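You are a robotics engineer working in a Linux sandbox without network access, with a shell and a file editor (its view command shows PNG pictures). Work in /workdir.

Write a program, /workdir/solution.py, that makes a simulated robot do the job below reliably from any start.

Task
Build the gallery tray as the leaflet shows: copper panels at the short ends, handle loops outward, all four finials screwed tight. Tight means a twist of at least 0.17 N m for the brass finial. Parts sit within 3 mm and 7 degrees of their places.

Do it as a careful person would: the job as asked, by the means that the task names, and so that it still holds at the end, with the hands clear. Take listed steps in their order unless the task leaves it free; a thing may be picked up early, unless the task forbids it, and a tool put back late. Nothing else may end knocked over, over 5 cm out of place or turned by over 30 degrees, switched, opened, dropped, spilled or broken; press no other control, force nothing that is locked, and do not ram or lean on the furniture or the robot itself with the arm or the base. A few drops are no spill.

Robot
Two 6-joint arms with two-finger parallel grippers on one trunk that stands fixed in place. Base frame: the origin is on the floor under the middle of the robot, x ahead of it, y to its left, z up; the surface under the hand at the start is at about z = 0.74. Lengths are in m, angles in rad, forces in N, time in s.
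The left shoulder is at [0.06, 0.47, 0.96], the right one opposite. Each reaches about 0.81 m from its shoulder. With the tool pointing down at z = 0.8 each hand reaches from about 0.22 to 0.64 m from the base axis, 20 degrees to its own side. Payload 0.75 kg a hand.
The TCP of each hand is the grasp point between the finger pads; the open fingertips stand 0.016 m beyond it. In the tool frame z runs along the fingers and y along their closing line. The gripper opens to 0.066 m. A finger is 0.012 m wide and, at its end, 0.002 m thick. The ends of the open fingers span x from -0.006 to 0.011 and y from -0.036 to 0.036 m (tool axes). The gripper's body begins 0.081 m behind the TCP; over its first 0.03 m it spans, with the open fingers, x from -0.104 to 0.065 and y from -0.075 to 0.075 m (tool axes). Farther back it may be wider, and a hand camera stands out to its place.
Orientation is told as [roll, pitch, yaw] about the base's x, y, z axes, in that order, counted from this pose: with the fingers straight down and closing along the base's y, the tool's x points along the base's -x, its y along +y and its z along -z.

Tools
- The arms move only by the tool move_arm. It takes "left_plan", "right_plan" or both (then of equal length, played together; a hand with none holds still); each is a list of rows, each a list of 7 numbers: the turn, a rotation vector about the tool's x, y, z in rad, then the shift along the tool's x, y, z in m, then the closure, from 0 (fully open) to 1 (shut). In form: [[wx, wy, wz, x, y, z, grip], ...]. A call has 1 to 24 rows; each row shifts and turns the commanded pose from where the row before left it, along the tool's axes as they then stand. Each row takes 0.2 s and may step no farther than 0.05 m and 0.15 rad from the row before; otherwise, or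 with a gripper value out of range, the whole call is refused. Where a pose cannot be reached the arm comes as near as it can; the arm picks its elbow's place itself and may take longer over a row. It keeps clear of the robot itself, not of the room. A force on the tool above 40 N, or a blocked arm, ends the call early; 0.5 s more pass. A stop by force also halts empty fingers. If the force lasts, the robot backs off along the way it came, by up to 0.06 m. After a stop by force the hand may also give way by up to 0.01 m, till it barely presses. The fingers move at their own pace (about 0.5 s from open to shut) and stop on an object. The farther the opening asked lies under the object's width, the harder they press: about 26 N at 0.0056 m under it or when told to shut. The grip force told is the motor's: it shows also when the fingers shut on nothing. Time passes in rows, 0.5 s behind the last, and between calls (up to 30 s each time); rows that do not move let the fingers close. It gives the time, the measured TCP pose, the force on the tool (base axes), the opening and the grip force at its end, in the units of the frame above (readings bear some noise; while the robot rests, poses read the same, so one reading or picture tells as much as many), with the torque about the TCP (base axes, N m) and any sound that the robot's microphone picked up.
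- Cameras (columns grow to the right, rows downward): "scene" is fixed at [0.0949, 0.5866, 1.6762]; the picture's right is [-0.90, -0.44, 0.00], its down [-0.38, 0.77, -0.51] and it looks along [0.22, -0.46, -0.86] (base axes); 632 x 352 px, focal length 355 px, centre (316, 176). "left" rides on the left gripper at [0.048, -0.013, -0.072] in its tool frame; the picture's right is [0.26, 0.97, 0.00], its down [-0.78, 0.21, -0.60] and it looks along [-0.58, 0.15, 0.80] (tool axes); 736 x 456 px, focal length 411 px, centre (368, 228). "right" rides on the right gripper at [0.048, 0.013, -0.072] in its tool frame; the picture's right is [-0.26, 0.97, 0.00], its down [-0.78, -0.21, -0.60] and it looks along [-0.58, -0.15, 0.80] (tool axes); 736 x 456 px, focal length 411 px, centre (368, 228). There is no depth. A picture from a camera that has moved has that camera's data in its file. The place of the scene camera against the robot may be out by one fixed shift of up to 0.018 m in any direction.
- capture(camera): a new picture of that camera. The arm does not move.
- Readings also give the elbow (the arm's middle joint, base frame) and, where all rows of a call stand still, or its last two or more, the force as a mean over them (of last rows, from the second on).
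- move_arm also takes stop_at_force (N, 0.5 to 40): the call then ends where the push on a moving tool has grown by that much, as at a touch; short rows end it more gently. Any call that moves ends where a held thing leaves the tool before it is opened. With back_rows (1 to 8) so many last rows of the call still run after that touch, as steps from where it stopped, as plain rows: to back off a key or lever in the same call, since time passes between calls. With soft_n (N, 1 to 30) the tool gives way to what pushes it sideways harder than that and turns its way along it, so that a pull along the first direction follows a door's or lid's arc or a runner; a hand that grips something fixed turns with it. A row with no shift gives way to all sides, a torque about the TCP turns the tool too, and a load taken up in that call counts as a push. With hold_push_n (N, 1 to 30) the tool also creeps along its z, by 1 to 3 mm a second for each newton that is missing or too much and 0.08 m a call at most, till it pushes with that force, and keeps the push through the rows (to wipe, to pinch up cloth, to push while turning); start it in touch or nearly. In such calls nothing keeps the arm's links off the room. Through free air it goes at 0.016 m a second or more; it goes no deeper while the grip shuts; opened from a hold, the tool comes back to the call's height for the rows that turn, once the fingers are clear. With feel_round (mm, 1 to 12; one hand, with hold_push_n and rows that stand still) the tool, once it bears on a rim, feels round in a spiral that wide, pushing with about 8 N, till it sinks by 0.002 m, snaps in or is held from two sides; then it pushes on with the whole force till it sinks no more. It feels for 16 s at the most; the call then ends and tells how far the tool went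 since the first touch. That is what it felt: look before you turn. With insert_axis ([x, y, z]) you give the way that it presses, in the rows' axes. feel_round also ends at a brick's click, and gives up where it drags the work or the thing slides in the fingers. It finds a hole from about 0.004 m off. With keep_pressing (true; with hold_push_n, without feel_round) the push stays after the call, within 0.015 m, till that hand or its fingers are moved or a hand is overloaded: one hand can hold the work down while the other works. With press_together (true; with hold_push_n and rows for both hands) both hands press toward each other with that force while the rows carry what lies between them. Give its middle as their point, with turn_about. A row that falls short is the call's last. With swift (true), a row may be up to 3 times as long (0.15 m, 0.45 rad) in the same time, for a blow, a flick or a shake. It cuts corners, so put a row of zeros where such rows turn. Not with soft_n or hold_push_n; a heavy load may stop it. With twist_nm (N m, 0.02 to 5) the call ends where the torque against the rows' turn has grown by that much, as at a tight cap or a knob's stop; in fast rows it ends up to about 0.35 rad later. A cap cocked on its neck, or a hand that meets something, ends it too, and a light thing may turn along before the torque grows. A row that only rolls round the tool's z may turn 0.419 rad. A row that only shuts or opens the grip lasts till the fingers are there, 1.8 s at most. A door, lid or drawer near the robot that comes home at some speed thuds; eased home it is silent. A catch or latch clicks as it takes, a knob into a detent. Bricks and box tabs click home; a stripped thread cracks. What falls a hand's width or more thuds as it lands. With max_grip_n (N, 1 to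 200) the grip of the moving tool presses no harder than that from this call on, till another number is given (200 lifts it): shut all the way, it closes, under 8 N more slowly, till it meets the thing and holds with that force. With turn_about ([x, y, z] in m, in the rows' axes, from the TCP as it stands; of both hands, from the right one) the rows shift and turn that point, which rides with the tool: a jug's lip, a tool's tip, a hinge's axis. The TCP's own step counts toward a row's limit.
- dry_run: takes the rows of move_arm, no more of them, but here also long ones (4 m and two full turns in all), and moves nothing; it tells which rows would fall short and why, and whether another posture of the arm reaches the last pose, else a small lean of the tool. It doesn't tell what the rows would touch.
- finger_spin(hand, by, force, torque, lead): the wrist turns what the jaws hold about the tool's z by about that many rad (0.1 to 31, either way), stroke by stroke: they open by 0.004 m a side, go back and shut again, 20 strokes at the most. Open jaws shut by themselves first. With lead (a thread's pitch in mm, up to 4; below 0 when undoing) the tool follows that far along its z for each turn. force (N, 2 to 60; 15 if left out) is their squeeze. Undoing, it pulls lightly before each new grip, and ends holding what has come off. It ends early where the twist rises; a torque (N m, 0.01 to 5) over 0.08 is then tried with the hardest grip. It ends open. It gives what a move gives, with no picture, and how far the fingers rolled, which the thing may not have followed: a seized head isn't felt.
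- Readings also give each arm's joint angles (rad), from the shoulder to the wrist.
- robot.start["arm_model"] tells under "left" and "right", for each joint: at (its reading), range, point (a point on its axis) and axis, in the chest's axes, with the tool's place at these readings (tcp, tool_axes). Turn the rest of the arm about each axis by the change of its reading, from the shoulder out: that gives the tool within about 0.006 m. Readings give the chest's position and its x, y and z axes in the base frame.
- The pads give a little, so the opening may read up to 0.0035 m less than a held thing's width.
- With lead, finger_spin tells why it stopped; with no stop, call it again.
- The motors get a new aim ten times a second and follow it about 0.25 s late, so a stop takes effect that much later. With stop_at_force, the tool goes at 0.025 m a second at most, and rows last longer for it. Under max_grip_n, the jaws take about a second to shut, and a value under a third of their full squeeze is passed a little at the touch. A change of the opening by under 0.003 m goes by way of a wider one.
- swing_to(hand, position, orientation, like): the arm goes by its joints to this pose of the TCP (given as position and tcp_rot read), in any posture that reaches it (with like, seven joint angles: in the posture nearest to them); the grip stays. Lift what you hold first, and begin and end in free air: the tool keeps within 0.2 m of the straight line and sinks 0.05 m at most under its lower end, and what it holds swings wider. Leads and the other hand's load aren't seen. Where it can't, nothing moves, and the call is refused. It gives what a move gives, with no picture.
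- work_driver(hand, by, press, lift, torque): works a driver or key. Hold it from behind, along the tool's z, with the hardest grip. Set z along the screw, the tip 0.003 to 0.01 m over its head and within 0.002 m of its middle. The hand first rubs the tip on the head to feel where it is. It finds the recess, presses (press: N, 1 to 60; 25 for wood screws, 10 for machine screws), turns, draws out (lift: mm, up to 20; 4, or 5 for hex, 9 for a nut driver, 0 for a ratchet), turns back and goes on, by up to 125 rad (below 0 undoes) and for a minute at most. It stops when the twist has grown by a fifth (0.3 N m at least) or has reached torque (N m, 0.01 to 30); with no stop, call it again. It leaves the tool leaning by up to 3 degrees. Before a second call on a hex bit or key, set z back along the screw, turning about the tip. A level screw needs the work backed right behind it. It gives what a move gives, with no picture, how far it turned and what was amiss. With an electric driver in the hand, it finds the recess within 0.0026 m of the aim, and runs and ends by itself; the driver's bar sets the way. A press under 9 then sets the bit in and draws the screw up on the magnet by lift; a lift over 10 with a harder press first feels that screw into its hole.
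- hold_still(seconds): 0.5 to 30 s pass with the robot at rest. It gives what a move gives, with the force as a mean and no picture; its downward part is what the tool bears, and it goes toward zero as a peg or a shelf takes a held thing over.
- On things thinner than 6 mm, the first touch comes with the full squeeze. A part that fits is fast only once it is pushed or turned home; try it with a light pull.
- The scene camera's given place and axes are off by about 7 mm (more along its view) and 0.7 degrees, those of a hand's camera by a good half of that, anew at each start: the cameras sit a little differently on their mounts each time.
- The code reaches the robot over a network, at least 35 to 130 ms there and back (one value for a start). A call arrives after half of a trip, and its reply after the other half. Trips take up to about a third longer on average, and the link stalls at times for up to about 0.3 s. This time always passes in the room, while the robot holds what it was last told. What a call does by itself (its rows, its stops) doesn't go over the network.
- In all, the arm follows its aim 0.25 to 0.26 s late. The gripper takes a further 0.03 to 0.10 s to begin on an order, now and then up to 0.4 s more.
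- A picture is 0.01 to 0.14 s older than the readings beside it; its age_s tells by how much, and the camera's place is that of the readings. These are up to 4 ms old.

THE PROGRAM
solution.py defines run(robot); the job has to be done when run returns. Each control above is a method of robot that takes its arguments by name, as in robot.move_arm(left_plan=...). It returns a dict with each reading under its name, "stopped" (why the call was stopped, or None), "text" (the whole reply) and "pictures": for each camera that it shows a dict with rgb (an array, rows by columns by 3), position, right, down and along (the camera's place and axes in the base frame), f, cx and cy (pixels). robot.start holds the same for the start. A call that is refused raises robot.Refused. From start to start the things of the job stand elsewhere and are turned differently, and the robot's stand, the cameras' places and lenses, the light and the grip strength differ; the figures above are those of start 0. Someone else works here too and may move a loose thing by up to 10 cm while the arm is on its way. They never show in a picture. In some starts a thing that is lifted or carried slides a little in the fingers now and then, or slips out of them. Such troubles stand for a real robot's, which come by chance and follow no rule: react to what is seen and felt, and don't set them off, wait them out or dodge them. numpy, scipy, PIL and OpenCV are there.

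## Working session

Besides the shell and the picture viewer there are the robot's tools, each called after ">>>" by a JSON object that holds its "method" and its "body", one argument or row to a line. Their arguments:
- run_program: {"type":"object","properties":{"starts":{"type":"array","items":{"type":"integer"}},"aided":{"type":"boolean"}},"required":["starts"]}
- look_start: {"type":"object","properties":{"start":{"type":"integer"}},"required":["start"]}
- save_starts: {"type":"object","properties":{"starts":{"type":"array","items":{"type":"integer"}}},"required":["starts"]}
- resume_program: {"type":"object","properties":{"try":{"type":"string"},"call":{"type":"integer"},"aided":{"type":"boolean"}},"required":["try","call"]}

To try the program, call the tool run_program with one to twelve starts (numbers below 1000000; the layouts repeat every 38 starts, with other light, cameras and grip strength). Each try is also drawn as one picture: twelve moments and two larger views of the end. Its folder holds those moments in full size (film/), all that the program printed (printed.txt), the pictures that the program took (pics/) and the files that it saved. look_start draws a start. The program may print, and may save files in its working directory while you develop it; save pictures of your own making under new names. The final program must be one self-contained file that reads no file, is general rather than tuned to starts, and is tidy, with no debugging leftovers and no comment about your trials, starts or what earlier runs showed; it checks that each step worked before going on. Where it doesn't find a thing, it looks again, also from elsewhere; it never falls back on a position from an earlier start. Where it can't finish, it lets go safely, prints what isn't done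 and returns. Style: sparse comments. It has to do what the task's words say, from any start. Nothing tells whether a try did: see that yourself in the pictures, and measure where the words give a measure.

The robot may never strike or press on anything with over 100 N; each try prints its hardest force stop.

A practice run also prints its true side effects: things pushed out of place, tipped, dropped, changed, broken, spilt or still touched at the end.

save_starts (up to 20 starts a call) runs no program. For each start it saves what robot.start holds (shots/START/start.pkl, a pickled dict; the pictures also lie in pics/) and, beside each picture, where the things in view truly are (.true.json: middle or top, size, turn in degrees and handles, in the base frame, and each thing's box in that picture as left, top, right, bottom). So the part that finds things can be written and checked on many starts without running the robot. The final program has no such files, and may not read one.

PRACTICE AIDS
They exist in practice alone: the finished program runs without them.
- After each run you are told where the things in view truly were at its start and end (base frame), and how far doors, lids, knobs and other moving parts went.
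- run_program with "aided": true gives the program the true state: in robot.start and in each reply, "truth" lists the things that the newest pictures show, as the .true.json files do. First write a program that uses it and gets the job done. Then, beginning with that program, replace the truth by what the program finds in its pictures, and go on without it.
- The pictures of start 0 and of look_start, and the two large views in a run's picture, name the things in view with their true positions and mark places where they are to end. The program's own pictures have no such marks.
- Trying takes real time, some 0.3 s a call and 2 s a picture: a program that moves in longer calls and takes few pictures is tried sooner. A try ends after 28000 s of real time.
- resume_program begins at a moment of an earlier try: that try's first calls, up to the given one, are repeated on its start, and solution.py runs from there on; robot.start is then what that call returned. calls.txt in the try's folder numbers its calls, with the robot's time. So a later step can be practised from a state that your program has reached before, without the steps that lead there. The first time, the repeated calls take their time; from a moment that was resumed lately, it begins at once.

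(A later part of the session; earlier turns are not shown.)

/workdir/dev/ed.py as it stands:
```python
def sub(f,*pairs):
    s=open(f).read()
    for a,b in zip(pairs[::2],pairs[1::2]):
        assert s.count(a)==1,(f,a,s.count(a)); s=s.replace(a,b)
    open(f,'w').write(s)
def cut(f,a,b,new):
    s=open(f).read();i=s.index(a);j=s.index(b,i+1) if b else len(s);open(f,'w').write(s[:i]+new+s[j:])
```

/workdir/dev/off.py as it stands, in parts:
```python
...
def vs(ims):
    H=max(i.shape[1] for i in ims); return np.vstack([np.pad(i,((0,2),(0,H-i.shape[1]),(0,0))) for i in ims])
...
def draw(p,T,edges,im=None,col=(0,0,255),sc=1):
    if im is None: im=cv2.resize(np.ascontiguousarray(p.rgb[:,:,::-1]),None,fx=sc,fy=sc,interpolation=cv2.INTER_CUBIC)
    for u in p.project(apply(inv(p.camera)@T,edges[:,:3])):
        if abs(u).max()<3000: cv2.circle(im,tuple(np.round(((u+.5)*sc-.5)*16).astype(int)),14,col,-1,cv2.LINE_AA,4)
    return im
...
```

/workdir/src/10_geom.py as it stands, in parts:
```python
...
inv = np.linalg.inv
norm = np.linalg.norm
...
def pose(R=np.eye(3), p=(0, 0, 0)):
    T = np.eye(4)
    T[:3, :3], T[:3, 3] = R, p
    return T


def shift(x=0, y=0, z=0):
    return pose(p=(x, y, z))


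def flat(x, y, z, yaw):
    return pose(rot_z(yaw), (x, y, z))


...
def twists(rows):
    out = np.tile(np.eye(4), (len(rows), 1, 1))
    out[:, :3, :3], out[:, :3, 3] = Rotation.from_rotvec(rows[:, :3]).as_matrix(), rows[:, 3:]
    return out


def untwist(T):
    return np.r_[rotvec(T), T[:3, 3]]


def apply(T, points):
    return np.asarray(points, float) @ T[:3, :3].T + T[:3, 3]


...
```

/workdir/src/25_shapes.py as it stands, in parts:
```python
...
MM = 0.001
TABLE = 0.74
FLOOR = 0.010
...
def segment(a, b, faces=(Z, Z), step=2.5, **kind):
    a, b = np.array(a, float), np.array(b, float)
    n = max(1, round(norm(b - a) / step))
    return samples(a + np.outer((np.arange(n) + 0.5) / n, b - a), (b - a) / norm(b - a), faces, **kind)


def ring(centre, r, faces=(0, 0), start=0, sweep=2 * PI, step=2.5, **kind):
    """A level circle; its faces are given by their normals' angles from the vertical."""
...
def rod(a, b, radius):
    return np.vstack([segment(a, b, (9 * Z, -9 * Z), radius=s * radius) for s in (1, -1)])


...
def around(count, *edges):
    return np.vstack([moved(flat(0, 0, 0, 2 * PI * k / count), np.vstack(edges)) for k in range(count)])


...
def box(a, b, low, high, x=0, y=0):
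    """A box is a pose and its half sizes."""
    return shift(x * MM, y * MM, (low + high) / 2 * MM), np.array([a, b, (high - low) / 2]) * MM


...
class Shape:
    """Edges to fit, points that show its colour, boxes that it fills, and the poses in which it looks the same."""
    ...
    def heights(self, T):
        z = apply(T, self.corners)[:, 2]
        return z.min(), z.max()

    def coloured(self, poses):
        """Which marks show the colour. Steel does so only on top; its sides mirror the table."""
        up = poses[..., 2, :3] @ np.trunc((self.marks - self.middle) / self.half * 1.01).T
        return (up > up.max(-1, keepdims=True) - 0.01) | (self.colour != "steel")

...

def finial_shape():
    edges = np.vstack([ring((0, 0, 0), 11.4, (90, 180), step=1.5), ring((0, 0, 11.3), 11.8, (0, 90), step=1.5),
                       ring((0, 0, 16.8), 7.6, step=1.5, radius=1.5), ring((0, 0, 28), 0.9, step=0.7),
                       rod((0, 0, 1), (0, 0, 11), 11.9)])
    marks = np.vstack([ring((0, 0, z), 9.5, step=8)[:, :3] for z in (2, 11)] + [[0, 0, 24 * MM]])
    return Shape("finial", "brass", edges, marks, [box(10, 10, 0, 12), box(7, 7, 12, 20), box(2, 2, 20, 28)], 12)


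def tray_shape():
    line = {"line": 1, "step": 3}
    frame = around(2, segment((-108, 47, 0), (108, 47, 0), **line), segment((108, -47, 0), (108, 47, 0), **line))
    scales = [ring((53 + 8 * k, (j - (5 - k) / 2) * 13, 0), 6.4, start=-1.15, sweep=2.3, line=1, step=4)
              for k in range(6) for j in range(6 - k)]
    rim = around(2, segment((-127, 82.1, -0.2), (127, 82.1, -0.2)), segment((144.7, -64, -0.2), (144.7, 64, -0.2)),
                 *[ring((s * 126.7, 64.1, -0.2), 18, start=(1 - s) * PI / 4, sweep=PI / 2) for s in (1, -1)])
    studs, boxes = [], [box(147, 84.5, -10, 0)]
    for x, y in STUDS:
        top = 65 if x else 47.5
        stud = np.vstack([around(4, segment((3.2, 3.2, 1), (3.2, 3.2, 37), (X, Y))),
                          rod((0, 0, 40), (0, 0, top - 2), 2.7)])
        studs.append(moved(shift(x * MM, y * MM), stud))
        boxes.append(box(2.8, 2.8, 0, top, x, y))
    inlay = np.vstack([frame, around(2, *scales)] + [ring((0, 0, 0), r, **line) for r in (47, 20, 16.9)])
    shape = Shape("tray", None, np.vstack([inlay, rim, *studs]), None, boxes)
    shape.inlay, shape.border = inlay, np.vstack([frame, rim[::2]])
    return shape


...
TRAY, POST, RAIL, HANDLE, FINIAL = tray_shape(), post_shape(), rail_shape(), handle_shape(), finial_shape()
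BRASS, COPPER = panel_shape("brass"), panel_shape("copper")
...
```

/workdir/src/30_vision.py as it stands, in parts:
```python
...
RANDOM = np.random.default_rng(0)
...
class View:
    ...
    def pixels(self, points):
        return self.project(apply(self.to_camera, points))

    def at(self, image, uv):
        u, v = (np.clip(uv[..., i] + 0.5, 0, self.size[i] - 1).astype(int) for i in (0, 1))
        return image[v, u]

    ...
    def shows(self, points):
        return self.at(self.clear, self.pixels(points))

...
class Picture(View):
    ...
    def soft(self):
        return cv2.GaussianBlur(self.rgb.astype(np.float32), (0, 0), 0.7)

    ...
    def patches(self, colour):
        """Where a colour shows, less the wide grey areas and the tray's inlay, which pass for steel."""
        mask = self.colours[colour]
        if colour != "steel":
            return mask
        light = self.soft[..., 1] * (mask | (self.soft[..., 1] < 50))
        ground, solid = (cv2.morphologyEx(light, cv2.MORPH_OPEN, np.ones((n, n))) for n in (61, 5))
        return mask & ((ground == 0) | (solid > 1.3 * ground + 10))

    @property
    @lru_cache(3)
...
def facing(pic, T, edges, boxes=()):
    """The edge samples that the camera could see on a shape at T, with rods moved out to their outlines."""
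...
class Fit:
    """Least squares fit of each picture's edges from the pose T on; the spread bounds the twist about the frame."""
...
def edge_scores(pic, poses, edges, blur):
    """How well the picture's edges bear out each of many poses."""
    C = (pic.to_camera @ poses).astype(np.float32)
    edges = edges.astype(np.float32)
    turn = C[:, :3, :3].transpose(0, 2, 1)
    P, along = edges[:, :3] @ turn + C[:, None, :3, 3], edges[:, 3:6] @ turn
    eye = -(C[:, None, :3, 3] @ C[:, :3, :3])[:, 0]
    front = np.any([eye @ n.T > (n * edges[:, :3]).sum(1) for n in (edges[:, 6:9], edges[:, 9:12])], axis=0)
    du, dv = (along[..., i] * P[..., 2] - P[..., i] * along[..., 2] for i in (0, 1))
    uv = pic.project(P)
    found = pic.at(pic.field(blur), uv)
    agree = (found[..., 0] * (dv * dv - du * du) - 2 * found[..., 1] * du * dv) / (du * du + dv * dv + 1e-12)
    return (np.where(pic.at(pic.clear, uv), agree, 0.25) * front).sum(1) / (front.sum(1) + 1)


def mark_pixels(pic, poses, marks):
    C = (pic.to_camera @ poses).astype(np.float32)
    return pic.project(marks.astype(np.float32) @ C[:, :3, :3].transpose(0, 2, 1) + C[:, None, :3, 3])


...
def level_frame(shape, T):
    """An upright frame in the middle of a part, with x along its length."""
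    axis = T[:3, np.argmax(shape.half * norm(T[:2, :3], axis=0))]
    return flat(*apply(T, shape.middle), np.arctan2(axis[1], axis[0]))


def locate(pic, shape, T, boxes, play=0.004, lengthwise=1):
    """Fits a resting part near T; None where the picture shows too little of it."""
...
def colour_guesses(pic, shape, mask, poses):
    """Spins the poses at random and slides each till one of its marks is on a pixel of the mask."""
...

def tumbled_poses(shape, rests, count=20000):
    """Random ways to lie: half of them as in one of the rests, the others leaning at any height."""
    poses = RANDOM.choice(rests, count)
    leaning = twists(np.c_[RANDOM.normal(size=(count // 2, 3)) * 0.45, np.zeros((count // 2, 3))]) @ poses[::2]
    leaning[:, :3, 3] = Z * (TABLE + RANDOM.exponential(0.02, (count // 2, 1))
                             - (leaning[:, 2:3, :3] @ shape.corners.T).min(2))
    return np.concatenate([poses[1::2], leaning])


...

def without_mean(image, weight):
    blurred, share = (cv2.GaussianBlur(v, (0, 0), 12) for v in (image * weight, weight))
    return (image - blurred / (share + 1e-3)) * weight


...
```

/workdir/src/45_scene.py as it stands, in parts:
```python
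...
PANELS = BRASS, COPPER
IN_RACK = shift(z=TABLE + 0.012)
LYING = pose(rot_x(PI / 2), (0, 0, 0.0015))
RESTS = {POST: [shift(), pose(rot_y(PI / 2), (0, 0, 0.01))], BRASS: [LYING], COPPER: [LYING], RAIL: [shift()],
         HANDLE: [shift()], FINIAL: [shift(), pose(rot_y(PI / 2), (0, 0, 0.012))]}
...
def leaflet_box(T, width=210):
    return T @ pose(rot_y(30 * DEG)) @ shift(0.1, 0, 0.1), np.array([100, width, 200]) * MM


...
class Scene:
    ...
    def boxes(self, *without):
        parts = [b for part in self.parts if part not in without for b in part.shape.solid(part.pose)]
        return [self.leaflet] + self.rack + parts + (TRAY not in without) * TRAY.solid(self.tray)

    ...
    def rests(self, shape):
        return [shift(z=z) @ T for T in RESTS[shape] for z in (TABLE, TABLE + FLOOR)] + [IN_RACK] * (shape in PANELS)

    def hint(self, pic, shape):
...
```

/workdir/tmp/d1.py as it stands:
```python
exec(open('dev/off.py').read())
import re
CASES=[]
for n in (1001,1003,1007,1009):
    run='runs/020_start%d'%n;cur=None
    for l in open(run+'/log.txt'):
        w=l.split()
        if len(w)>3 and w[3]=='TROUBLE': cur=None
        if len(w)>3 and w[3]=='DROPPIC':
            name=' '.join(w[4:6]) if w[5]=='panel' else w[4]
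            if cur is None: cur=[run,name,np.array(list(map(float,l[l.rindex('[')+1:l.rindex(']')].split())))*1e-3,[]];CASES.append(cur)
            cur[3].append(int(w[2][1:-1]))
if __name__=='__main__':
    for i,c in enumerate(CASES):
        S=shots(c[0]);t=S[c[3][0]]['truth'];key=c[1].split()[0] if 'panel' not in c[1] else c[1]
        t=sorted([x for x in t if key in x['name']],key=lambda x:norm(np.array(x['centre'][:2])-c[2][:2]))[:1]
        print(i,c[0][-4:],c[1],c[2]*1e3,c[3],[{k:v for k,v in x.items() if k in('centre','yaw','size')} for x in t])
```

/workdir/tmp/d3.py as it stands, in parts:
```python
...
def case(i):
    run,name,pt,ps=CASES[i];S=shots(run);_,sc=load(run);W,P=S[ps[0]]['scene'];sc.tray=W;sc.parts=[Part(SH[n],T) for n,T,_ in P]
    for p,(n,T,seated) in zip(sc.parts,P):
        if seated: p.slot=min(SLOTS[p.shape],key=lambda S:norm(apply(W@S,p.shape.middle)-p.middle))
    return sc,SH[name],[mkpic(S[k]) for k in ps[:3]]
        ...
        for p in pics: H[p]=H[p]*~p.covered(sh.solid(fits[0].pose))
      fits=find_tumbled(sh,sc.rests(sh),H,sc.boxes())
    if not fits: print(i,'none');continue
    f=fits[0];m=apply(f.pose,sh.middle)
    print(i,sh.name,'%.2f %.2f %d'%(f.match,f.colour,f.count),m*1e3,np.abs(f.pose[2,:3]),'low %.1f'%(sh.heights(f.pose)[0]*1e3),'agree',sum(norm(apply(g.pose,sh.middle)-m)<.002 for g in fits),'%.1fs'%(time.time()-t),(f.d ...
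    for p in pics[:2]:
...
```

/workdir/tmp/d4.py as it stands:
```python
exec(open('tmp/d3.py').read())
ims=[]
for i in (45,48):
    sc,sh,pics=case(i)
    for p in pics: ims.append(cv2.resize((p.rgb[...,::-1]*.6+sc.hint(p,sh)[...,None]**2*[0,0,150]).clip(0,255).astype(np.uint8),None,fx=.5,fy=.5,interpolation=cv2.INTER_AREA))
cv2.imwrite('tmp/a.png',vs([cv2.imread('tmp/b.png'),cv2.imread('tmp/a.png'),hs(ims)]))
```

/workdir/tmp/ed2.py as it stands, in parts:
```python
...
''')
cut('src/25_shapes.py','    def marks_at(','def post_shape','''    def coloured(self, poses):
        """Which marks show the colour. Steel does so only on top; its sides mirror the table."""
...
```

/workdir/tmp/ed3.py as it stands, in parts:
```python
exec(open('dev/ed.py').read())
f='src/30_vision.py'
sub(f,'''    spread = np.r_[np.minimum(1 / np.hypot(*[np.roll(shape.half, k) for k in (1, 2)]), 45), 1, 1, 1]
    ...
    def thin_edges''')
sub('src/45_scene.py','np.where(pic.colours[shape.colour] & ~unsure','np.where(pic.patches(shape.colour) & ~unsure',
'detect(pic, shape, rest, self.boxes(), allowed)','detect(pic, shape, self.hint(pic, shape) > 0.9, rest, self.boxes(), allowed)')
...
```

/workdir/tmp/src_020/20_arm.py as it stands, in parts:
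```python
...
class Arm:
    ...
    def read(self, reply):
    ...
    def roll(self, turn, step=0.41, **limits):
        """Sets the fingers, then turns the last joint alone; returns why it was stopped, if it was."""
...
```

View /workdir/tmp/a.png

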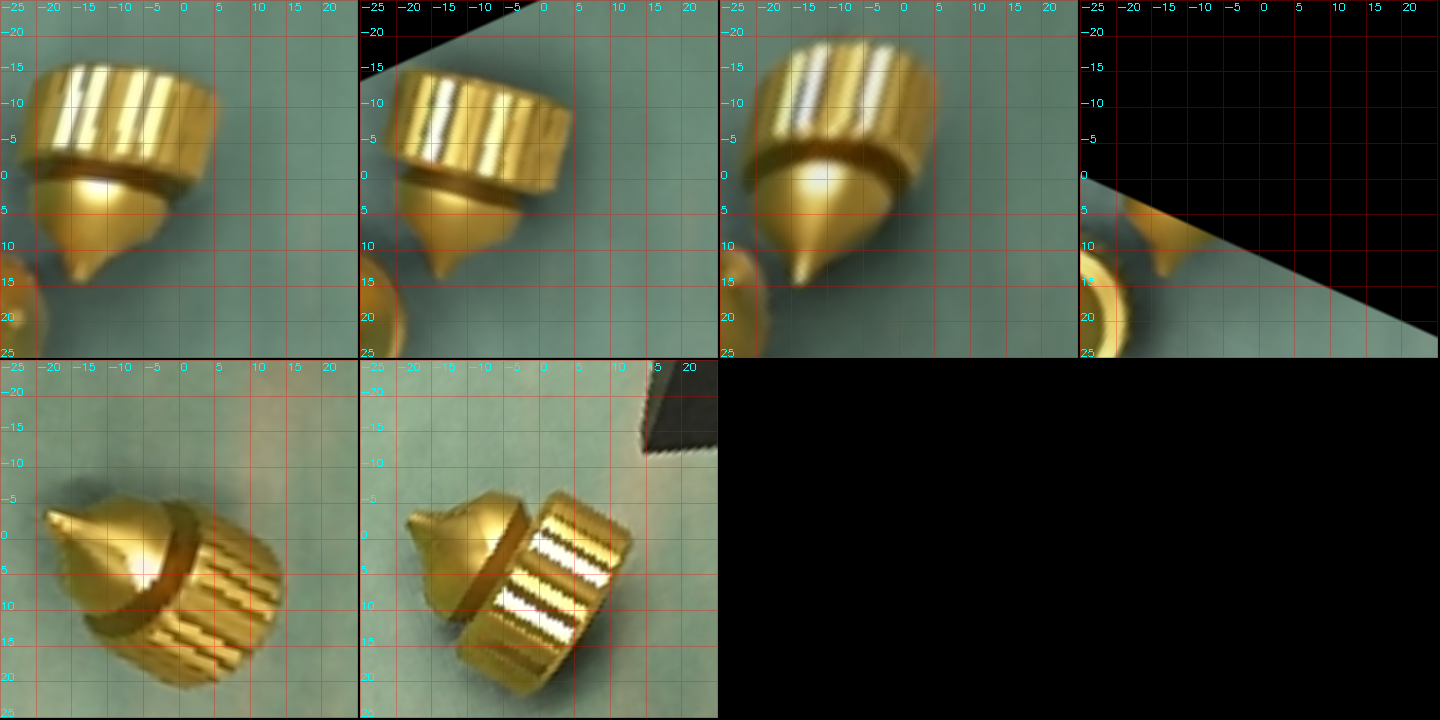

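```bash
cd /workdir && export OMP_NUM_THREADS=1; cat > tmp/ed4.py <<'E'
exec(open('dev/ed.py').read())
cut('src/25_shapes.py','def finial_shape','def tray_shape','''def finial_shape():
    knurl = around(16, segment((11.6, 0, 1), (11.6, 0, 11), (0.16 * X, 0.16 * X)))  # short normals: seen side on only
    onion = [segment((0, 0, z - 1), (0, 0, z + 1), (0.17 * n, -0.17 * n), 1, radius=s * r)
             for z, r in ((17, 8.8), (19, 7.6), (21, 5.8), (23, 3.6), (25, 1.9)) for n in (X, Y) for s in (1, -1)]
    edges = np.vstack([ring((0, 0, 0), 11.4, (90, 180), step=1.5), ring((0, 0, 11.3), 11.8, (0, 90), step=1.5),
                       ring((0, 0, 16.8), 7.6, step=1.5, radius=1.5), ring((0, 0, 28), 0.9, step=0.7),
                       rod((0, 0, 1), (0, 0, 11), 11.9), knurl, *onion])
    marks = np.vstack([ring((0, 0, z), r, step=8)[:, :3] for z, r in ((2, 9.5), (11, 9.5), (24, 0.5))])
    return Shape("finial", "brass", edges, marks, [box(10, 10, 0, 12), box(7, 7, 12, 20), box(2, 2, 20, 28)], 12)


''')
f='src/30_vision.py'
sub(f,'''    front = np.any([eye @ n.T > (n * edges[:, :3]).sum(1) for n in (edges[:, 6:9], edges[:, 9:12])], axis=0)
''','''    front = np.maximum(*[eye @ n.T - (n * edges[:, :3]).sum(1) for n in (edges[:, 6:9], edges[:, 9:12])])
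    front = front > 0.11 * norm(eye, axis=1)[:, None]
''','''        light = self.soft[..., 1] * (mask | (self.soft[..., 1] < 50))
        ground, solid = (cv2.morphologyEx(light, cv2.MORPH_OPEN, np.ones((n, n))) for n in (61, 5))
        return mask & ((ground == 0) | (solid > 1.3 * ground + 10))
''','''        light = self.soft[..., 1]
        solid = cv2.morphologyEx(light, cv2.MORPH_OPEN, np.ones((6, 6)))
        grey = cv2.dilate((mask | (light < 50)).astype(np.uint8), np.ones((5, 5)))
        return mask & (solid > np.maximum(0.6 * light, 1.3 * cv2.morphologyEx(light * grey, cv2.MORPH_OPEN, np.ones((61, 61)))))
''')
sub('src/45_scene.py','shift(0.1, 0, 0.1), np.array([100, width, 200])','shift(0.1, 0, 0.15), np.array([100, width, 150])')
E
python3 tmp/ed4.py;  R=2 python3 tmp/d3.py "[39,39,49,40]"; cp tmp/a.png tmp/b.png; python3 tmp/d3.py "[43,43,39,28,45,45,45,48,47,38,9,27,46,50,51,52]"; python3 tmp/d4.py
```

```text
39 finial 0.31 0.89 97 [ 467.58 -309.77  757.3 ] [0.01 0.29 0.96] low 740.9 agree 4 1.8s [ 12.3  12.9 113.    0.2   0.1   0.4]
39 finial 0.39 0.94 117 [ 465.19 -309.08  758.39] [0.35 0.3  0.89] low 739.5 agree 6 1.7s [14.8 13.1 77.2  0.1  0.1  0.3]
49 post 0.77 0.89 76 [372.23 194.8  748.41] [0.96 0.25 0.15] low 733.4 agree 5 1.4s [ 7.  32.4 85.6  0.6  0.8  0.3]
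40 finial 0.84 0.87 240 [ 543.84 -212.17  753.23] [0.   0.01 1.  ] low 739.1 agree 12 1.7s [  9.8  10.1 102.1   0.1   0.1   0.3]
43 finial 0.46 0.97 96 [ 495.86 -208.42  757.32] [0.4  0.39 0.83] low 737.8 agree 10 0.6s [14.2 12.1 95.9  0.1  0.1  0.3]
43 finial 0.44 0.98 89 [ 497.45 -208.08  756.74] [0.07 0.42 0.91] low 739.2 agree 9 0.5s [13.7 13.1 76.4  0.1  0.1  0.3]
39 finial 0.75 1.00 224 [ 447.24 -286.71  753.3 ] [0.01 0.   1.  ] low 739.1 agree 12 0.9s [ 8.   9.  83.4  0.1  0.1  0.2]
28 finial 0.72 0.88 159 [344.7  -87.55 764.37] [0. 0. 1.] low 750.3 agree 7 1.0s [10.6  8.9 85.8  0.1  0.1  0.3]
45 post 0.73 1.00 159 [448.42  85.69 771.44] [0.   0.01 1.  ] low 751.3 agree 8 0.9s [16.4  6.5  9.6  0.1  0.4  0.5]
45 post 0.73 1.00 159 [448.58  85.68 771.27] [0.01 0.   1.  ] low 751.1 agree 9 0.9s [ 6.5 16.4  9.7  0.4  0.1  0.5]
45 post 0.74 1.00 161 [448.66  85.71 771.24] [0.   0.01 1.  ] low 751.2 agree 9 0.9s [16.7  6.6  9.7  0.1  0.4  0.5]
48 post 0.53 0.62 128 [534.26 382.27 759.91] [0.01 0.   1.  ] low 739.8 agree 7 0.7s [10.3 11.   9.8  0.2  0.2  0.5]
47 post 0.79 0.93 194 [476.85  -0.99 768.47] [0.   0.01 1.  ] low 748.3 agree 12 0.7s [8.8 8.8 6.3 0.2 0.2 0.5]
38 finial 0.81 0.92 234 [ 543.21 -212.33  753.76] [0.01 0.01 1.  ] low 739.6 agree 12 0.9s [  8.9   9.5 105.8   0.1   0.1   0.2]
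9 finial 0.63 0.91 196 [294.53  31.14 754.1 ] [0. 0. 1.] low 740.1 agree 12 0.9s [ 8.4  8.  53.6  0.1  0.1  0.2]
27 finial 0.82 1.00 247 [ 471.81 -235.56  753.87] [0.   0.01 1.  ] low 739.8 agree 12 0.9s [ 8.7  8.6 71.3  0.1  0.1  0.2]
46 post 0.72 1.00 174 [388.56 507.21 761.21] [0.   0.01 1.  ] low 741.1 agree 12 0.8s [8.  9.  7.2 0.2 0.1 0.4]
50 post 0.79 1.00 180 [495.41 581.29 748.5 ] [1.   0.01 0.01] low 738.3 agree 9 0.7s [ 6.2 11.7  8.8  0.3  0.1  0.1]
51 post 0.66 1.00 159 [333.51 410.63 760.28] [0.03 0.01 1.  ] low 739.9 agree 12 0.8s [ 5.9 10.5  8.1  0.2  0.1  0.4]
52 post 0.61 1.00 148 [464.84 557.05 759.49] [0.   0.02 1.  ] low 739.2 agree 12 0.9s [11.1  6.2  9.2  0.1  0.2  0.4]
```

View /workdir/tmp/a.png

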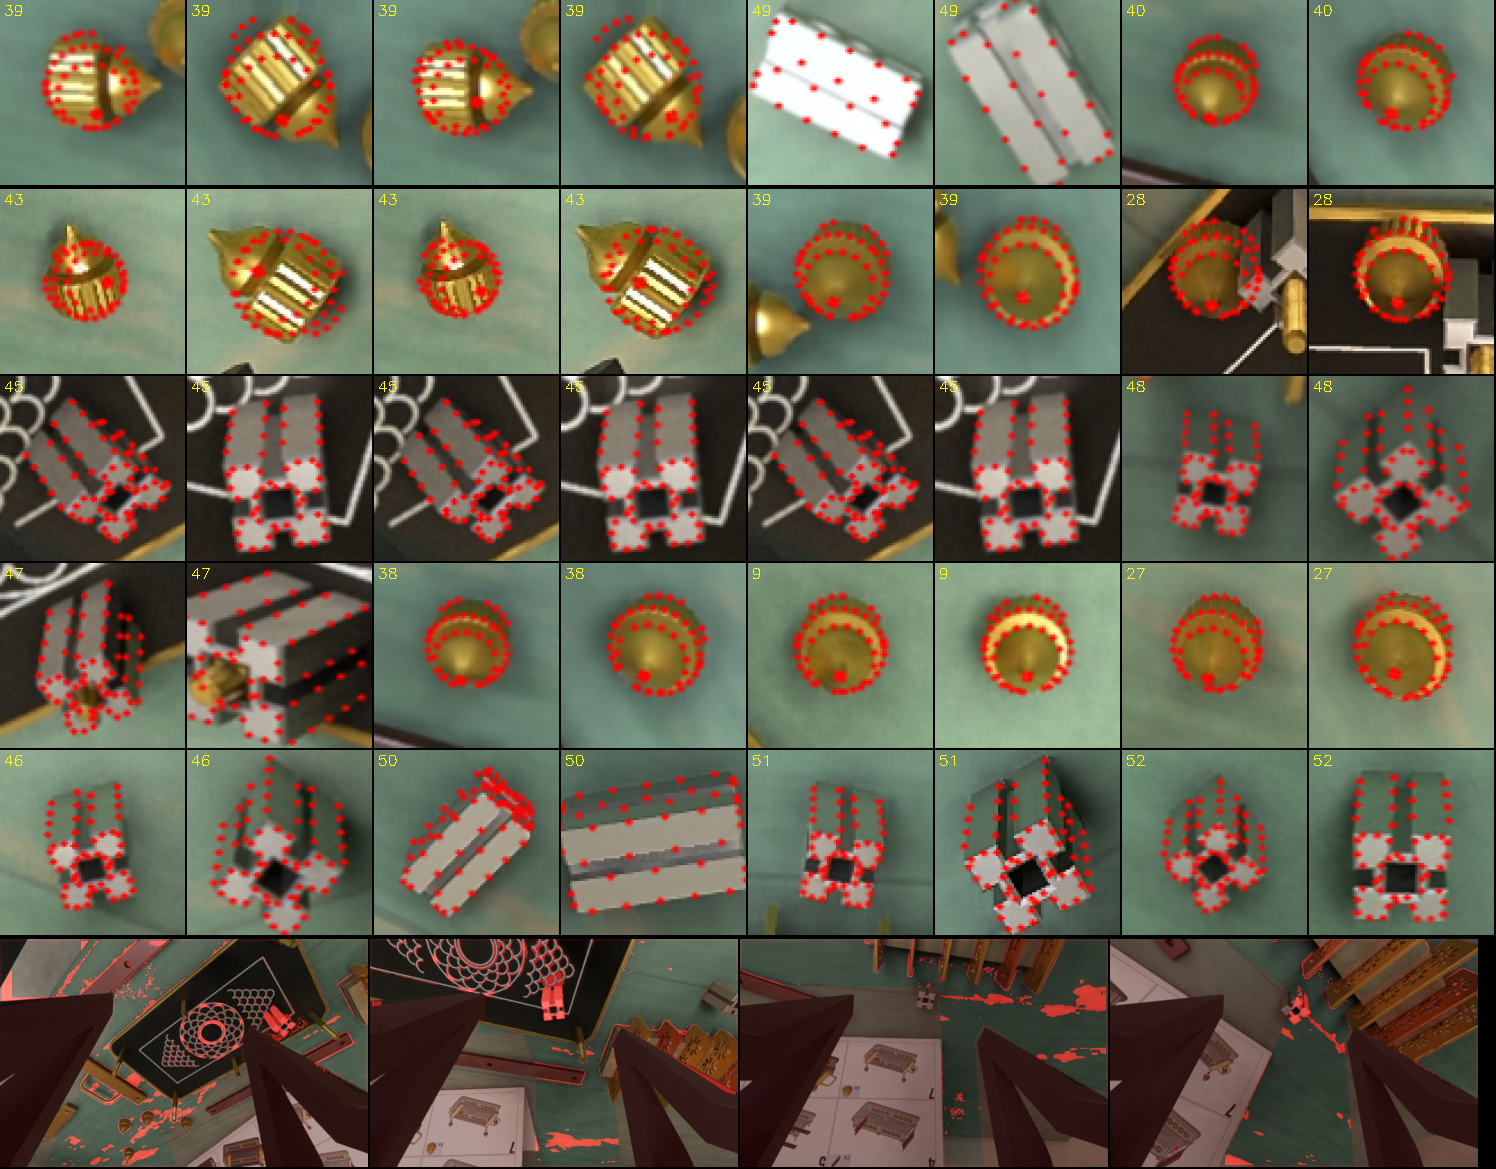

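```bash
cd /workdir && export OMP_NUM_THREADS=1; cat > tmp/ed5.py <<'E'
exec(open('dev/ed.py').read())
f='src/30_vision.py'
cut(f,'def tumbled_poses','def without_mean','''def tumbled_poses(shape, rests, count=10000):
    """Random ways to lie: half of them as in one of the rests, the others leaning at any height."""
    poses = RANDOM.choice(rests, count)
    leaning = twists(RANDOM.normal(size=(count, 6)) * 0.45) @ poses
    leaning[:, :3, 3] = Z * (TABLE + RANDOM.exponential(0.02, (count, 1)) - (leaning[:, 2:3, :3] @ shape.corners.T).min(2))
    return np.concatenate([poses, leaning])


def laid(shape, T, rest):
    """The pose nearest to T that rests as the pose rest does."""
    T = max((T @ S for S in shape.alike), key=lambda P: P[2, :3] @ rest[2, :3])
    spin = T @ inv(rest)
    turned = flat(0, 0, 0, np.arctan2(spin[1, 0] - spin[0, 1], spin[0, 0] + spin[1, 1])) @ rest
    return shift(*apply(T - turned, shape.middle)[:2]) @ turned


def find_tumbled(shape, rests, hints, boxes):
    """Fits of a part, in or about the rests, to several pictures at once. Hints tell where its colour shows."""
    edges, centre = RANDOM.permutation(shape.sharp_edges)[:120], shift(*shape.middle)
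    levers = np.hypot(np.roll(shape.half, 1), np.roll(shape.half, 2))
    spread = np.r_[np.minimum(1 / levers, 45), np.maximum(shape.half / 0.03, 1)] * MM

    def colour(poses, blur):
        shown = shape.coloured(poses)
        found = sum(pic.at(cv2.GaussianBlur(hint, (0, 0), blur), mark_pixels(pic, poses, shape.marks))
                    for pic, hint in hints.items())
        return (found * shown).sum(1) / shown.sum(1) / len(hints)

    def score(poses, blur):
        return colour(poses, blur / 2) + sum(edge_scores(pic, poses, edges, blur) for pic in hints) / len(hints)

    def fitted(T, frame, play, favour):
        fit = Fit({pic: facing(pic, T, shape.edges, boxes + shape.solid(T)) for pic in hints}, T, frame, play)
        fit.colour = colour(fit.pose[None], 0.7)[0]
        fit.worth = favour * fit.surplus * fit.colour * (shape.heights(fit.pose)[0] > TABLE - 0.005)
        return fit

    poses = np.concatenate([colour_guesses(pic, shape, hint > 0.9, tumbled_poses(shape, rests))
                            for pic, hint in hints.items()])
    if not len(poses):
        return []
    poses = poses[np.argsort(0.2 * RANDOM.random(len(poses)) - colour(poses, 1.5))[:5000]]
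    scores = score(poses, 3)
    for keep, step in (120, 4), (80, 3), (60, 3), (40, 2), (30, 2), (20, 1.5), (12, 1), (12, 0.6):
        steps = RANDOM.normal(size=(2400 // keep, 6)) * spread * np.linspace(0, step, 2400 // keep)[:, None]
        tries = poses[np.argsort(-scores)[:keep], None] @ (centre @ twists(steps) @ inv(centre))
        scores = score(tries.reshape(-1, 4, 4), 3 if keep > 20 else 1.5).reshape(keep, -1)
        poses, scores = tries[np.arange(keep), scores.argmax(1)], scores.max(1)
    fits = [fitted(T, T @ centre, 3 * spread, 1) for T in poses]
    for T, rest in itertools.product(poses, rests):
        S = laid(shape, T, rest)
        if abs(apply(S - T, shape.middle)[2]) < 0.006:
            fits.append(fitted(S, level_frame(shape, S), np.array([0.01, 0.01, 50, 3, 3, 0.1]) * MM, 1.25))
    return fits


''')
sub('src/45_scene.py','''        return [shift(z=z) @ T for T in RESTS[shape] for z in (TABLE, TABLE + FLOOR)] + [IN_RACK] * (shape in PANELS)
''','''        """For each side that a part can rest on, its poses on the table, the tray and the rack."""
        on_rack = [0.012 if shape in PANELS and T[2, 2] > 0.9 else 0.022 for T in RESTS[shape]]
        return [[shift(z=TABLE + z) @ T for z in (0, FLOOR, rack)] for T, rack in zip(RESTS[shape], on_rack)]
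''','BRASS: [LYING], COPPER: [LYING]','BRASS: [shift(), LYING], COPPER: [shift(), LYING]')
sub('tmp/d3.py','fits=find_tumbled(sh,sc.rests(sh),H,sc.boxes())','fits=sorted([f for r in sc.rests(sh) for f in find_tumbled(sh,r,H,sc.boxes())],key=lambda f:-f.worth)',"%(f.match,f.colour,f.count)","%(f.match,f.colour,f.worth)",
"sc.tray=W;","sc.tray=W;sc.leaflet=(sc.leaflet[0]@shift(z=sc.leaflet[1][2]-.15),np.r_[sc.leaflet[1][:2],.15]);",",(f.doubt*1e3).round(1)","")
E
python3 tmp/ed5.py;  R=2 python3 tmp/d3.py "[39,39,49,11,46,45,28,24]"; cp tmp/a.png tmp/b.png; python3 tmp/d3.py "[43,43,0,1,2,3,20,22,30,31,32,33,41,42,44,24,14,4,34,25,26,35,36,28]+list(range(45,57))"; python3 -c "
exec(open('dev/off.py').read());cv2.imwrite('tmp/a.png',vs([cv2.imread('tmp/b.png'),cv2.imread('tmp/a.png')[:187]]))"
```

```text
39 finial 0.87 0.86 132 [ 543.25 -212.15  753.99] [0. 0. 1.] low 740.0 agree 26 4.3s
39 finial 0.87 0.87 130 [ 543.24 -212.14  753.99] [0. 0. 1.] low 740.0 agree 27 4.3s
49 post 0.57 0.89 59 [369.14 195.84 750.  ] [1. 0. 0.] low 740.0 agree 16 3.2s
11 brass panel 0.75 0.83 163 [473.99 271.59 771.59] [0. 0. 1.] low 752.1 agree 26 4.2s
46 post 0.17 0.95 0 [569.82 529.31 749.82] [0.84 0.52 0.17] low 732.8 agree 2 3.2s
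45 post 0.51 0.70 18 [ 529.65 -292.56  767.73] [0.12 0.63 0.77] low 744.9 agree 1 3.1s
28 finial 0.26 0.95 0 [ 386.41 -140.31  743.73] [0.67 0.16 0.72] low 731.9 agree 1 3.9s
24 rail 0.55 0.41 5 [253.82 151.88 768.2 ] [0.05 0.89 0.46] low 749.6 agree 2 2.1s
43 finial 0.48 0.96 29 [ 494.47 -207.63  756.88] [0.75 0.03 0.66] low 739.8 agree 7 1.5s
43 finial 0.47 0.94 27 [ 497.35 -208.6   757.93] [0.14 0.32 0.94] low 740.3 agree 9 1.3s
0 brass panel 0.82 0.84 215 [355.94  58.12 769.46] [0. 0. 1.] low 750.0 agree 15 2.3s
1 brass panel 0.79 0.98 249 [488.56 364.16 771.63] [0. 0. 1.] low 752.1 agree 32 2.2s
2 copper panel 0.70 1.00 177 [491.16 383.56 766.99] [0.01 0.97 0.26] low 760.1 agree 14 2.3s
3 copper panel 0.79 0.92 239 [479.72 292.98 771.44] [0. 0. 1.] low 751.9 agree 36 2.2s
20 brass panel 0.90 0.72 165 [450.39 249.2  741.49] [0. 1. 0.] low 740.0 agree 24 2.2s
22 brass panel 0.82 1.00 237 [450.72 249.08 741.4 ] [0. 1. 0.] low 739.9 agree 6 2.2s
30 brass panel 0.62 1.00 151 [489.21 181.33 754.03] [0.02 0.78 0.62] low 739.6 agree 3 2.2s
31 brass panel 0.73 0.92 153 [485.1  301.7  767.16] [0.   0.98 0.22] low 761.3 agree 11 2.2s
32 copper panel 0.70 1.00 214 [481.33 376.62 763.42] [0. 1. 0.] low 761.9 agree 25 2.2s
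33 copper panel 0.83 1.00 242 [484.96 266.74 764.99] [0.01 1.   0.09] low 761.2 agree 25 2.2s
41 brass panel 0.86 0.94 200 [394.24 -41.06 769.43] [0. 0. 1.] low 749.9 agree 19 1.5s
42 copper panel 0.69 0.88 87 [413.36  11.58 771.19] [0.38 0.92 0.02] low 748.2 agree 2 1.6s
44 copper panel 0.94 0.95 184 [406.39  38.16 753.17] [0.03 1.   0.01] low 750.0 agree 24 1.5s
24 rail 0.55 0.86 83 [422.39  45.4  774.6 ] [0.14 0.14 0.98] low 749.0 agree 4 1.2s
14 rail 0.75 0.89 249 [556.22  57.86 744.38] [0. 0. 1.] low 739.9 agree 24 1.2s
4 rail 0.54 0.88 112 [585.54  98.68 744.46] [0. 0. 1.] low 740.0 agree 24 1.3s
34 rail 0.72 0.83 151 [ 598.01 -178.84  744.44] [0.   0.13 0.99] low 738.5 agree 24 1.2s
25 handle 0.73 0.75 157 [ 320.03 -171.16  751.03] [0. 0. 1.] low 740.0 agree 15 1.2s
26 handle 0.77 0.90 200 [ 315.54 -281.57  752.28] [0.   0.03 1.  ] low 740.0 agree 24 1.2s
35 handle 0.74 0.72 148 [ 397.43 -176.13  751.06] [0. 0. 1.] low 740.1 agree 9 1.2s
36 handle 0.68 0.89 223 [ 417.61 -403.46  750.96] [0. 0. 1.] low 740.0 agree 24 1.1s
28 finial 0.75 0.88 106 [344.78 -87.45 764.02] [0. 0. 1.] low 750.0 agree 25 1.9s
45 post 0.68 1.00 97 [449.44  85.64 770.03] [0. 0. 1.] low 750.0 agree 15 1.5s
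46 post 0.71 1.00 115 [389.05 507.14 760.06] [0. 0. 1.] low 740.1 agree 24 1.5s
47 post 0.72 0.93 113 [476.37  -0.31 769.96] [0. 0. 1.] low 750.0 agree 18 1.6s
48 post 0.55 1.00 65 [534.33 382.24 760.01] [0. 0. 1.] low 740.0 agree 20 1.6s
49 post 0.84 0.96 58 [423.41 212.45 749.07] [1.   0.   0.02] low 738.6 agree 14 1.5s
50 post 0.64 1.00 89 [495.14 580.88 749.92] [1. 0. 0.] low 739.9 agree 6 1.5s
51 post 0.66 1.00 100 [333.53 410.68 760.  ] [0. 0. 1.] low 740.0 agree 24 1.5s
52 post 0.60 1.00 82 [464.73 556.93 759.98] [0. 0. 1.] low 740.0 agree 24 1.6s
53 post 0.81 1.00 144 [304.98 328.09 759.97] [0. 0. 1.] low 740.0 agree 26 1.5s
54 post 0.54 1.00 72 [452.84 215.1  749.98] [1. 0. 0.] low 740.0 agree 19 1.6s
55 post 0.81 0.96 88 [429.23 567.71 750.  ] [1. 0. 0.] low 740.0 agree 25 1.6s
56 handle 0.64 0.90 126 [ 454.87 -241.97  751.05] [0. 0. 1.] low 740.1 agree 13 0.8s
```

View /workdir/tmp/a.png

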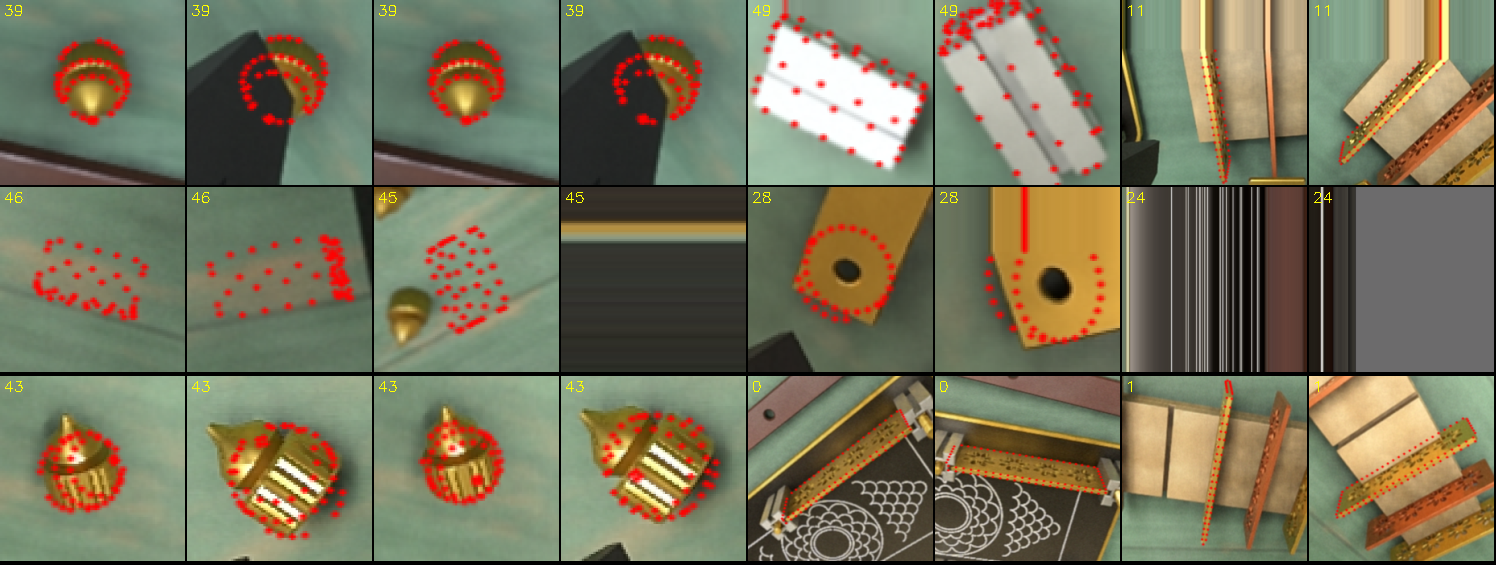

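```bash
cd /workdir && export OMP_NUM_THREADS=1; cat > tmp/d6.py <<'E'
exec(open('tmp/d3.py').read());ims=[]
for i,T in (43,flat(.5055,-.2065,.74,np.arctan2(-.5,-.87))@RESTS[FINIAL][1]),(39,flat(.469,-.320,.74,np.arctan2(27,-6))@RESTS[FINIAL][1]):
    sc,sh,pics=case(i);H={p:sc.hint(p,sh) for p in pics}
    f=Fit({p:facing(p,T,sh.edges,sh.solid(T)) for p in pics},T,level_frame(sh,T),np.array([.01,.01,50,3,3,.1])*MM);T=f.pose
    print(f.match,f.count,f.surplus,f.x*1e3)
    for p in pics:
        print([edge_scores(p,T[None],sh.sharp_edges,b) for b in (3,1.5)],p.at(H[p],mark_pixels(p,T[None],sh.marks)).mean(),p.at(cv2.GaussianBlur(H[p],(0,0),1.5),mark_pixels(p,T[None],sh.marks)).mean())
        g=locate(p,sh,T,[]);print('  locate',g and (g.match,g.colour,g.count,untwist(inv(T)@g.pose)*1e3))
        c=p.pixels(apply(T,sh.middle));ims.append(cv2.getRectSubPix(draw(p,T,facing(p,T,sh.edges,sh.solid(T)),sc=3),(240,240),tuple((c*3).tolist())));ims.append(cv2.resize(cv2.getRectSubPix((np.dstack([H[p],np.abs(p.thin_edges),H[p]*0])*255).astype(np.uint8),(80,80),tuple(c.round().tolist())),(240,240),interpolation=0))
cv2.imwrite('tmp/a.png',vs([hs(ims[:4]),hs(ims[4:])]))
E
python3 tmp/d6.py
```

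```text
0.6403940886699507 130 63.33333333333333 [ 0.   -0.   18.33  0.09 -0.16 -0.01]
[array([0.24]), array([0.33])] 1.0 0.99056774
  locate (0.6557377049180327, np.float64(0.9625668449197862), 80, array([ 3.21, -0.  ,  0.  ,  0.07,  0.24, -0.25]))
[array([0.2]), array([0.38])] 0.9444444 0.88326824
  locate (0.5952380952380952, np.float64(0.9090909090909092), 50, array([-2.02,  0.  ,  0.  , -0.06, -0.2 ,  0.06]))
0.5463576158940397 165 65.33333333333333 [-0.   -0.   15.47  0.46 -0.38  0.  ]
[array([0.22]), array([0.31])] 0.7222222 0.8190857
  locate (0.5178571428571429, np.float64(0.6951871657754011), 58, array([-8.66, -0.  , -0.  ,  0.23, -0.21,  0.05]))
[array([0.34]), array([0.52])] 0.7777778 0.86452603
  locate (0.5921052631578947, np.float64(0.8021390374331551), 45, array([-0.17, -0.  , -0.  , -0.05,  0.15,  0.08]))
[array([0.19]), array([0.24])] 0.7777778 0.8121687
  locate (0.5294117647058824, np.float64(0.8021390374331551), 63, array([-4.57, -0.  , -0.  ,  0.15, -0.44, -0.13]))
```

View /workdir/tmp/a.png

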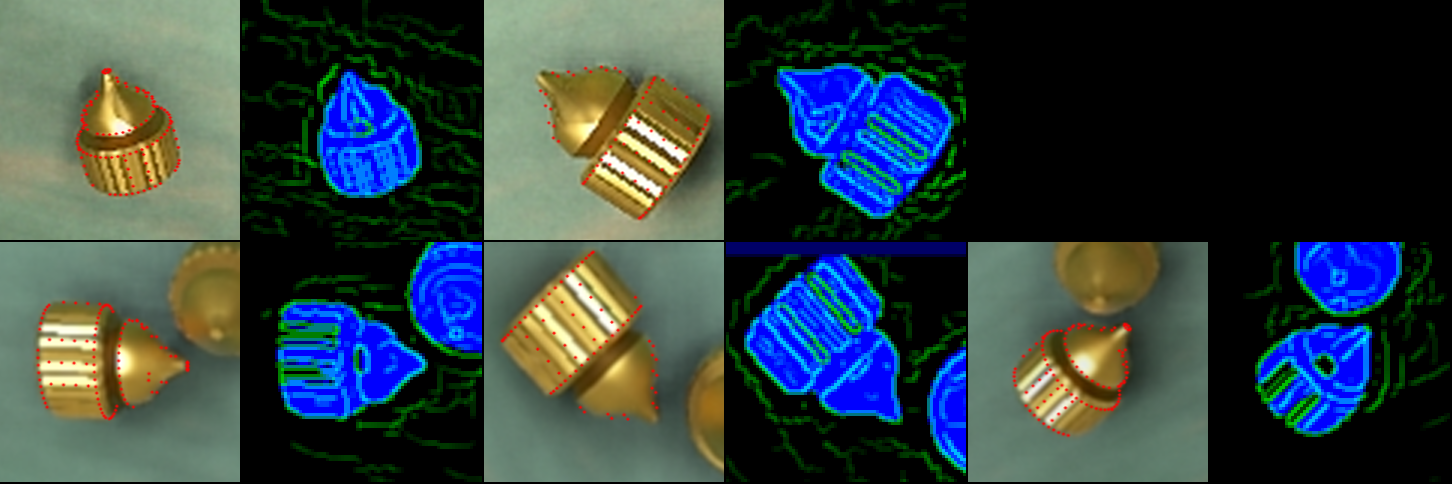

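```bash
cd /workdir && export OMP_NUM_THREADS=1; cat > tmp/ed6.py <<'E'
exec(open('dev/ed.py').read())
f='src/30_vision.py'
cut(f,'def tumbled_poses','def without_mean','''def find_tumbled(shape, rests, leaning, hints, boxes):
    """The best fit to several pictures of a part that lies as in one of the rests, or leans from there; or None.

    The hints tell for each picture where it shows the part's colour.
    """
    edges, centre = RANDOM.permutation(shape.sharp_edges)[:120], shift(*shape.middle)
    levers = np.hypot(np.roll(shape.half, 1), np.roll(shape.half, 2))
    spread = np.r_[np.minimum(1 / levers, 45), np.maximum(shape.half / 0.03, 1)] * MM
    poses = RANDOM.choice(rests, 10000)
    if leaning:
        poses = twists(RANDOM.normal(size=(len(poses), 6)) * 0.45) @ poses
        lowest = (poses[:, 2:3, :3] @ shape.corners.T).min(2)
        poses[:, :3, 3] = Z * (TABLE + RANDOM.exponential(0.02, lowest.shape) - lowest)
    else:
        spread *= np.maximum(0.01, np.r_[rests[0][2, :3] ** 2, 1 - rests[0][2, :3] ** 2])

    def colour(poses, blur):
        shown = shape.coloured(poses)
        found = sum(pic.at(cv2.GaussianBlur(hint, (0, 0), blur), mark_pixels(pic, poses, shape.marks))
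                    for pic, hint in hints.items())
        return (found * shown).sum(1) / shown.sum(1) / len(hints)

    def score(poses, blur):
        return colour(poses, blur / 2) + sum(edge_scores(pic, poses, edges, blur) for pic in hints) / len(hints)

    poses = np.concatenate([colour_guesses(pic, shape, hint > 0.9, poses) for pic, hint in hints.items()])
    if not len(poses):
        return None
    poses = poses[np.argsort(0.2 * RANDOM.random(len(poses)) - colour(poses, 1.5))[:4000]]
    scores = score(poses, 3)
    for keep, step in (120, 4), (80, 3), (60, 3), (40, 2), (30, 2), (20, 1.5), (12, 1), (12, 0.6):
        steps = RANDOM.normal(size=(2000 // keep, 6)) * spread * np.linspace(0, step, 2000 // keep)[:, None]
        tries = poses[np.argsort(-scores)[:keep], None] @ (centre @ twists(steps) @ inv(centre))
        scores = score(tries.reshape(-1, 4, 4), 3 if keep > 40 else 1.5).reshape(keep, -1)
        poses, scores = tries[np.arange(keep), scores.argmax(1)], scores.max(1)
    fits = [Fit({pic: facing(pic, T, shape.edges, boxes + shape.solid(T)) for pic in hints}, T, T @ centre, 3 * spread)
            for T in poses if shape.heights(T)[0] > TABLE - 0.005]
    for fit in fits:
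        fit.worth = fit.surplus * colour(fit.pose[None], 0.7)[0] * (1 if leaning else 1.3)
    return max(fits, key=lambda fit: fit.worth, default=None)


''')
sub(f,'''        if colour != "steel":
            return mask
''','''        if colour != "steel":
            return cv2.morphologyEx(mask.astype(np.uint8), cv2.MORPH_CLOSE, np.ones((5, 5))) > 0
''')
sub('tmp/d3.py','[f for r in sc.rests(sh) for f in find_tumbled(sh,r,H,sc.boxes())]','filter(None,[find_tumbled(sh,r,l,H,sc.boxes()) for r in sc.rests(sh) for l in (0,1)])',"f.match,f.colour,f.worth","f.match,f.seen,f.worth","'agree',sum(norm(apply(g.pose,sh.middle)-m)<.002 for g in fits)","[int(g.worth) for g in fits[1:]]")
E
python3 tmp/ed6.py;  R=3 python3 tmp/d3.py "[39,39,39,39]"; cp tmp/a.png tmp/b.png; python3 tmp/d3.py "[43,43,43,43,2,2,30,30,31,31,42,42,24,24,34,49,54,50,55,48,45]"; python3 -c "
exec(open('dev/off.py').read());cv2.imwrite('tmp/a.png',vs([cv2.imread('tmp/b.png'),cv2.imread('tmp/a.png')[:187]]))"
```

```text
39 finial 0.58 0.99 94 [ 466.34 -305.7   752.  ] [1. 0. 0.] low 742.0 [55, 21, -6] 7.4s
39 finial 0.57 0.99 90 [ 466.32 -305.67  751.98] [1. 0. 0.] low 742.0 [20, 19, 0] 7.3s
39 finial 0.56 0.99 88 [ 466.28 -305.73  751.96] [1. 0. 0.] low 742.0 [64, 21, -4] 7.5s
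39 finial 0.55 0.99 81 [ 466.14 -305.71  752.  ] [1. 0. 0.] low 742.0 [55, 20, -7] 7.2s
43 finial 0.64 1.00 81 [ 493.24 -213.43  751.97] [1. 0. 0.] low 741.9 [27, 19, 1] 1.7s
43 finial 0.55 1.00 44 [ 492.76 -212.86  751.9 ] [0.92 0.39 0.  ] low 738.8 [19, 10, -5] 1.7s
43 finial 0.64 1.00 81 [ 493.16 -213.21  752.01] [1. 0. 0.] low 742.0 [41, 15, 8] 1.7s
43 finial 0.63 1.00 80 [ 493.17 -213.18  752.  ] [1. 0. 0.] low 742.0 [28, 13, 6] 1.6s
2 copper panel 0.68 1.00 166 [491.04 383.96 768.14] [0.01 0.95 0.33] low 759.6 [142, 55, 28] 2.8s
2 copper panel 0.68 1.00 169 [491.04 383.94 768.19] [0.01 0.95 0.33] low 759.6 [115, 56, 42] 2.7s
30 brass panel 0.63 0.99 156 [489.28 181.31 753.85] [0.02 0.78 0.62] low 739.5 [90, 59, -6] 2.7s
30 brass panel 0.62 0.99 149 [489.25 181.28 753.75] [0.02 0.78 0.62] low 739.6 [128, 58, -13] 2.7s
31 brass panel 0.71 1.00 159 [485.14 301.71 767.11] [0.   0.98 0.21] low 761.5 [99, 95, 43] 2.9s
31 brass panel 0.67 1.00 139 [485.12 301.67 767.14] [0.   0.98 0.22] low 761.3 [41, 9, -35] 2.9s
42 copper panel 0.76 1.00 106 [478.44  63.73 769.51] [0. 0. 1.] low 749.9 [82, 78, 22] 1.8s
42 copper panel 0.79 1.00 112 [478.45  63.5  769.51] [0.   0.01 1.  ] low 750.0 [82, 73, 20] 1.8s
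24 rail 0.57 0.71 89 [422.25  45.69 774.95] [0.14 0.13 0.98] low 749.2 [-8] 1.6s
24 rail 0.56 0.71 86 [421.55  45.63 776.33] [0.16 0.13 0.98] low 749.0 [-12] 1.5s
34 rail 0.57 0.75 120 [ 597.85 -178.89  744.42] [0. 0. 1.] low 739.9 [105] 1.5s
49 post 0.56 0.98 58 [369.14 195.86 750.01] [1. 0. 0.] low 740.0 [53, 28, -42] 2.0s
54 post 0.70 1.00 132 [452.75 215.28 750.03] [1. 0. 0.] low 740.0 [64, 36, -63] 2.0s
50 post 0.76 1.00 128 [494.91 580.87 749.98] [1. 0. 0.] low 739.9 [106, 20, -52] 1.9s
55 post 0.82 0.86 94 [429.29 567.7  750.01] [1. 0. 0.] low 740.0 [71, 10, -10] 2.0s
48 post 0.55 1.00 69 [534.28 382.21 760.02] [0. 0. 1.] low 740.0 [49, 11, -25] 2.0s
45 post 0.68 1.00 98 [449.54  85.7  770.  ] [0. 0. 1.] low 750.0 [87, 6, -10] 2.1s
```

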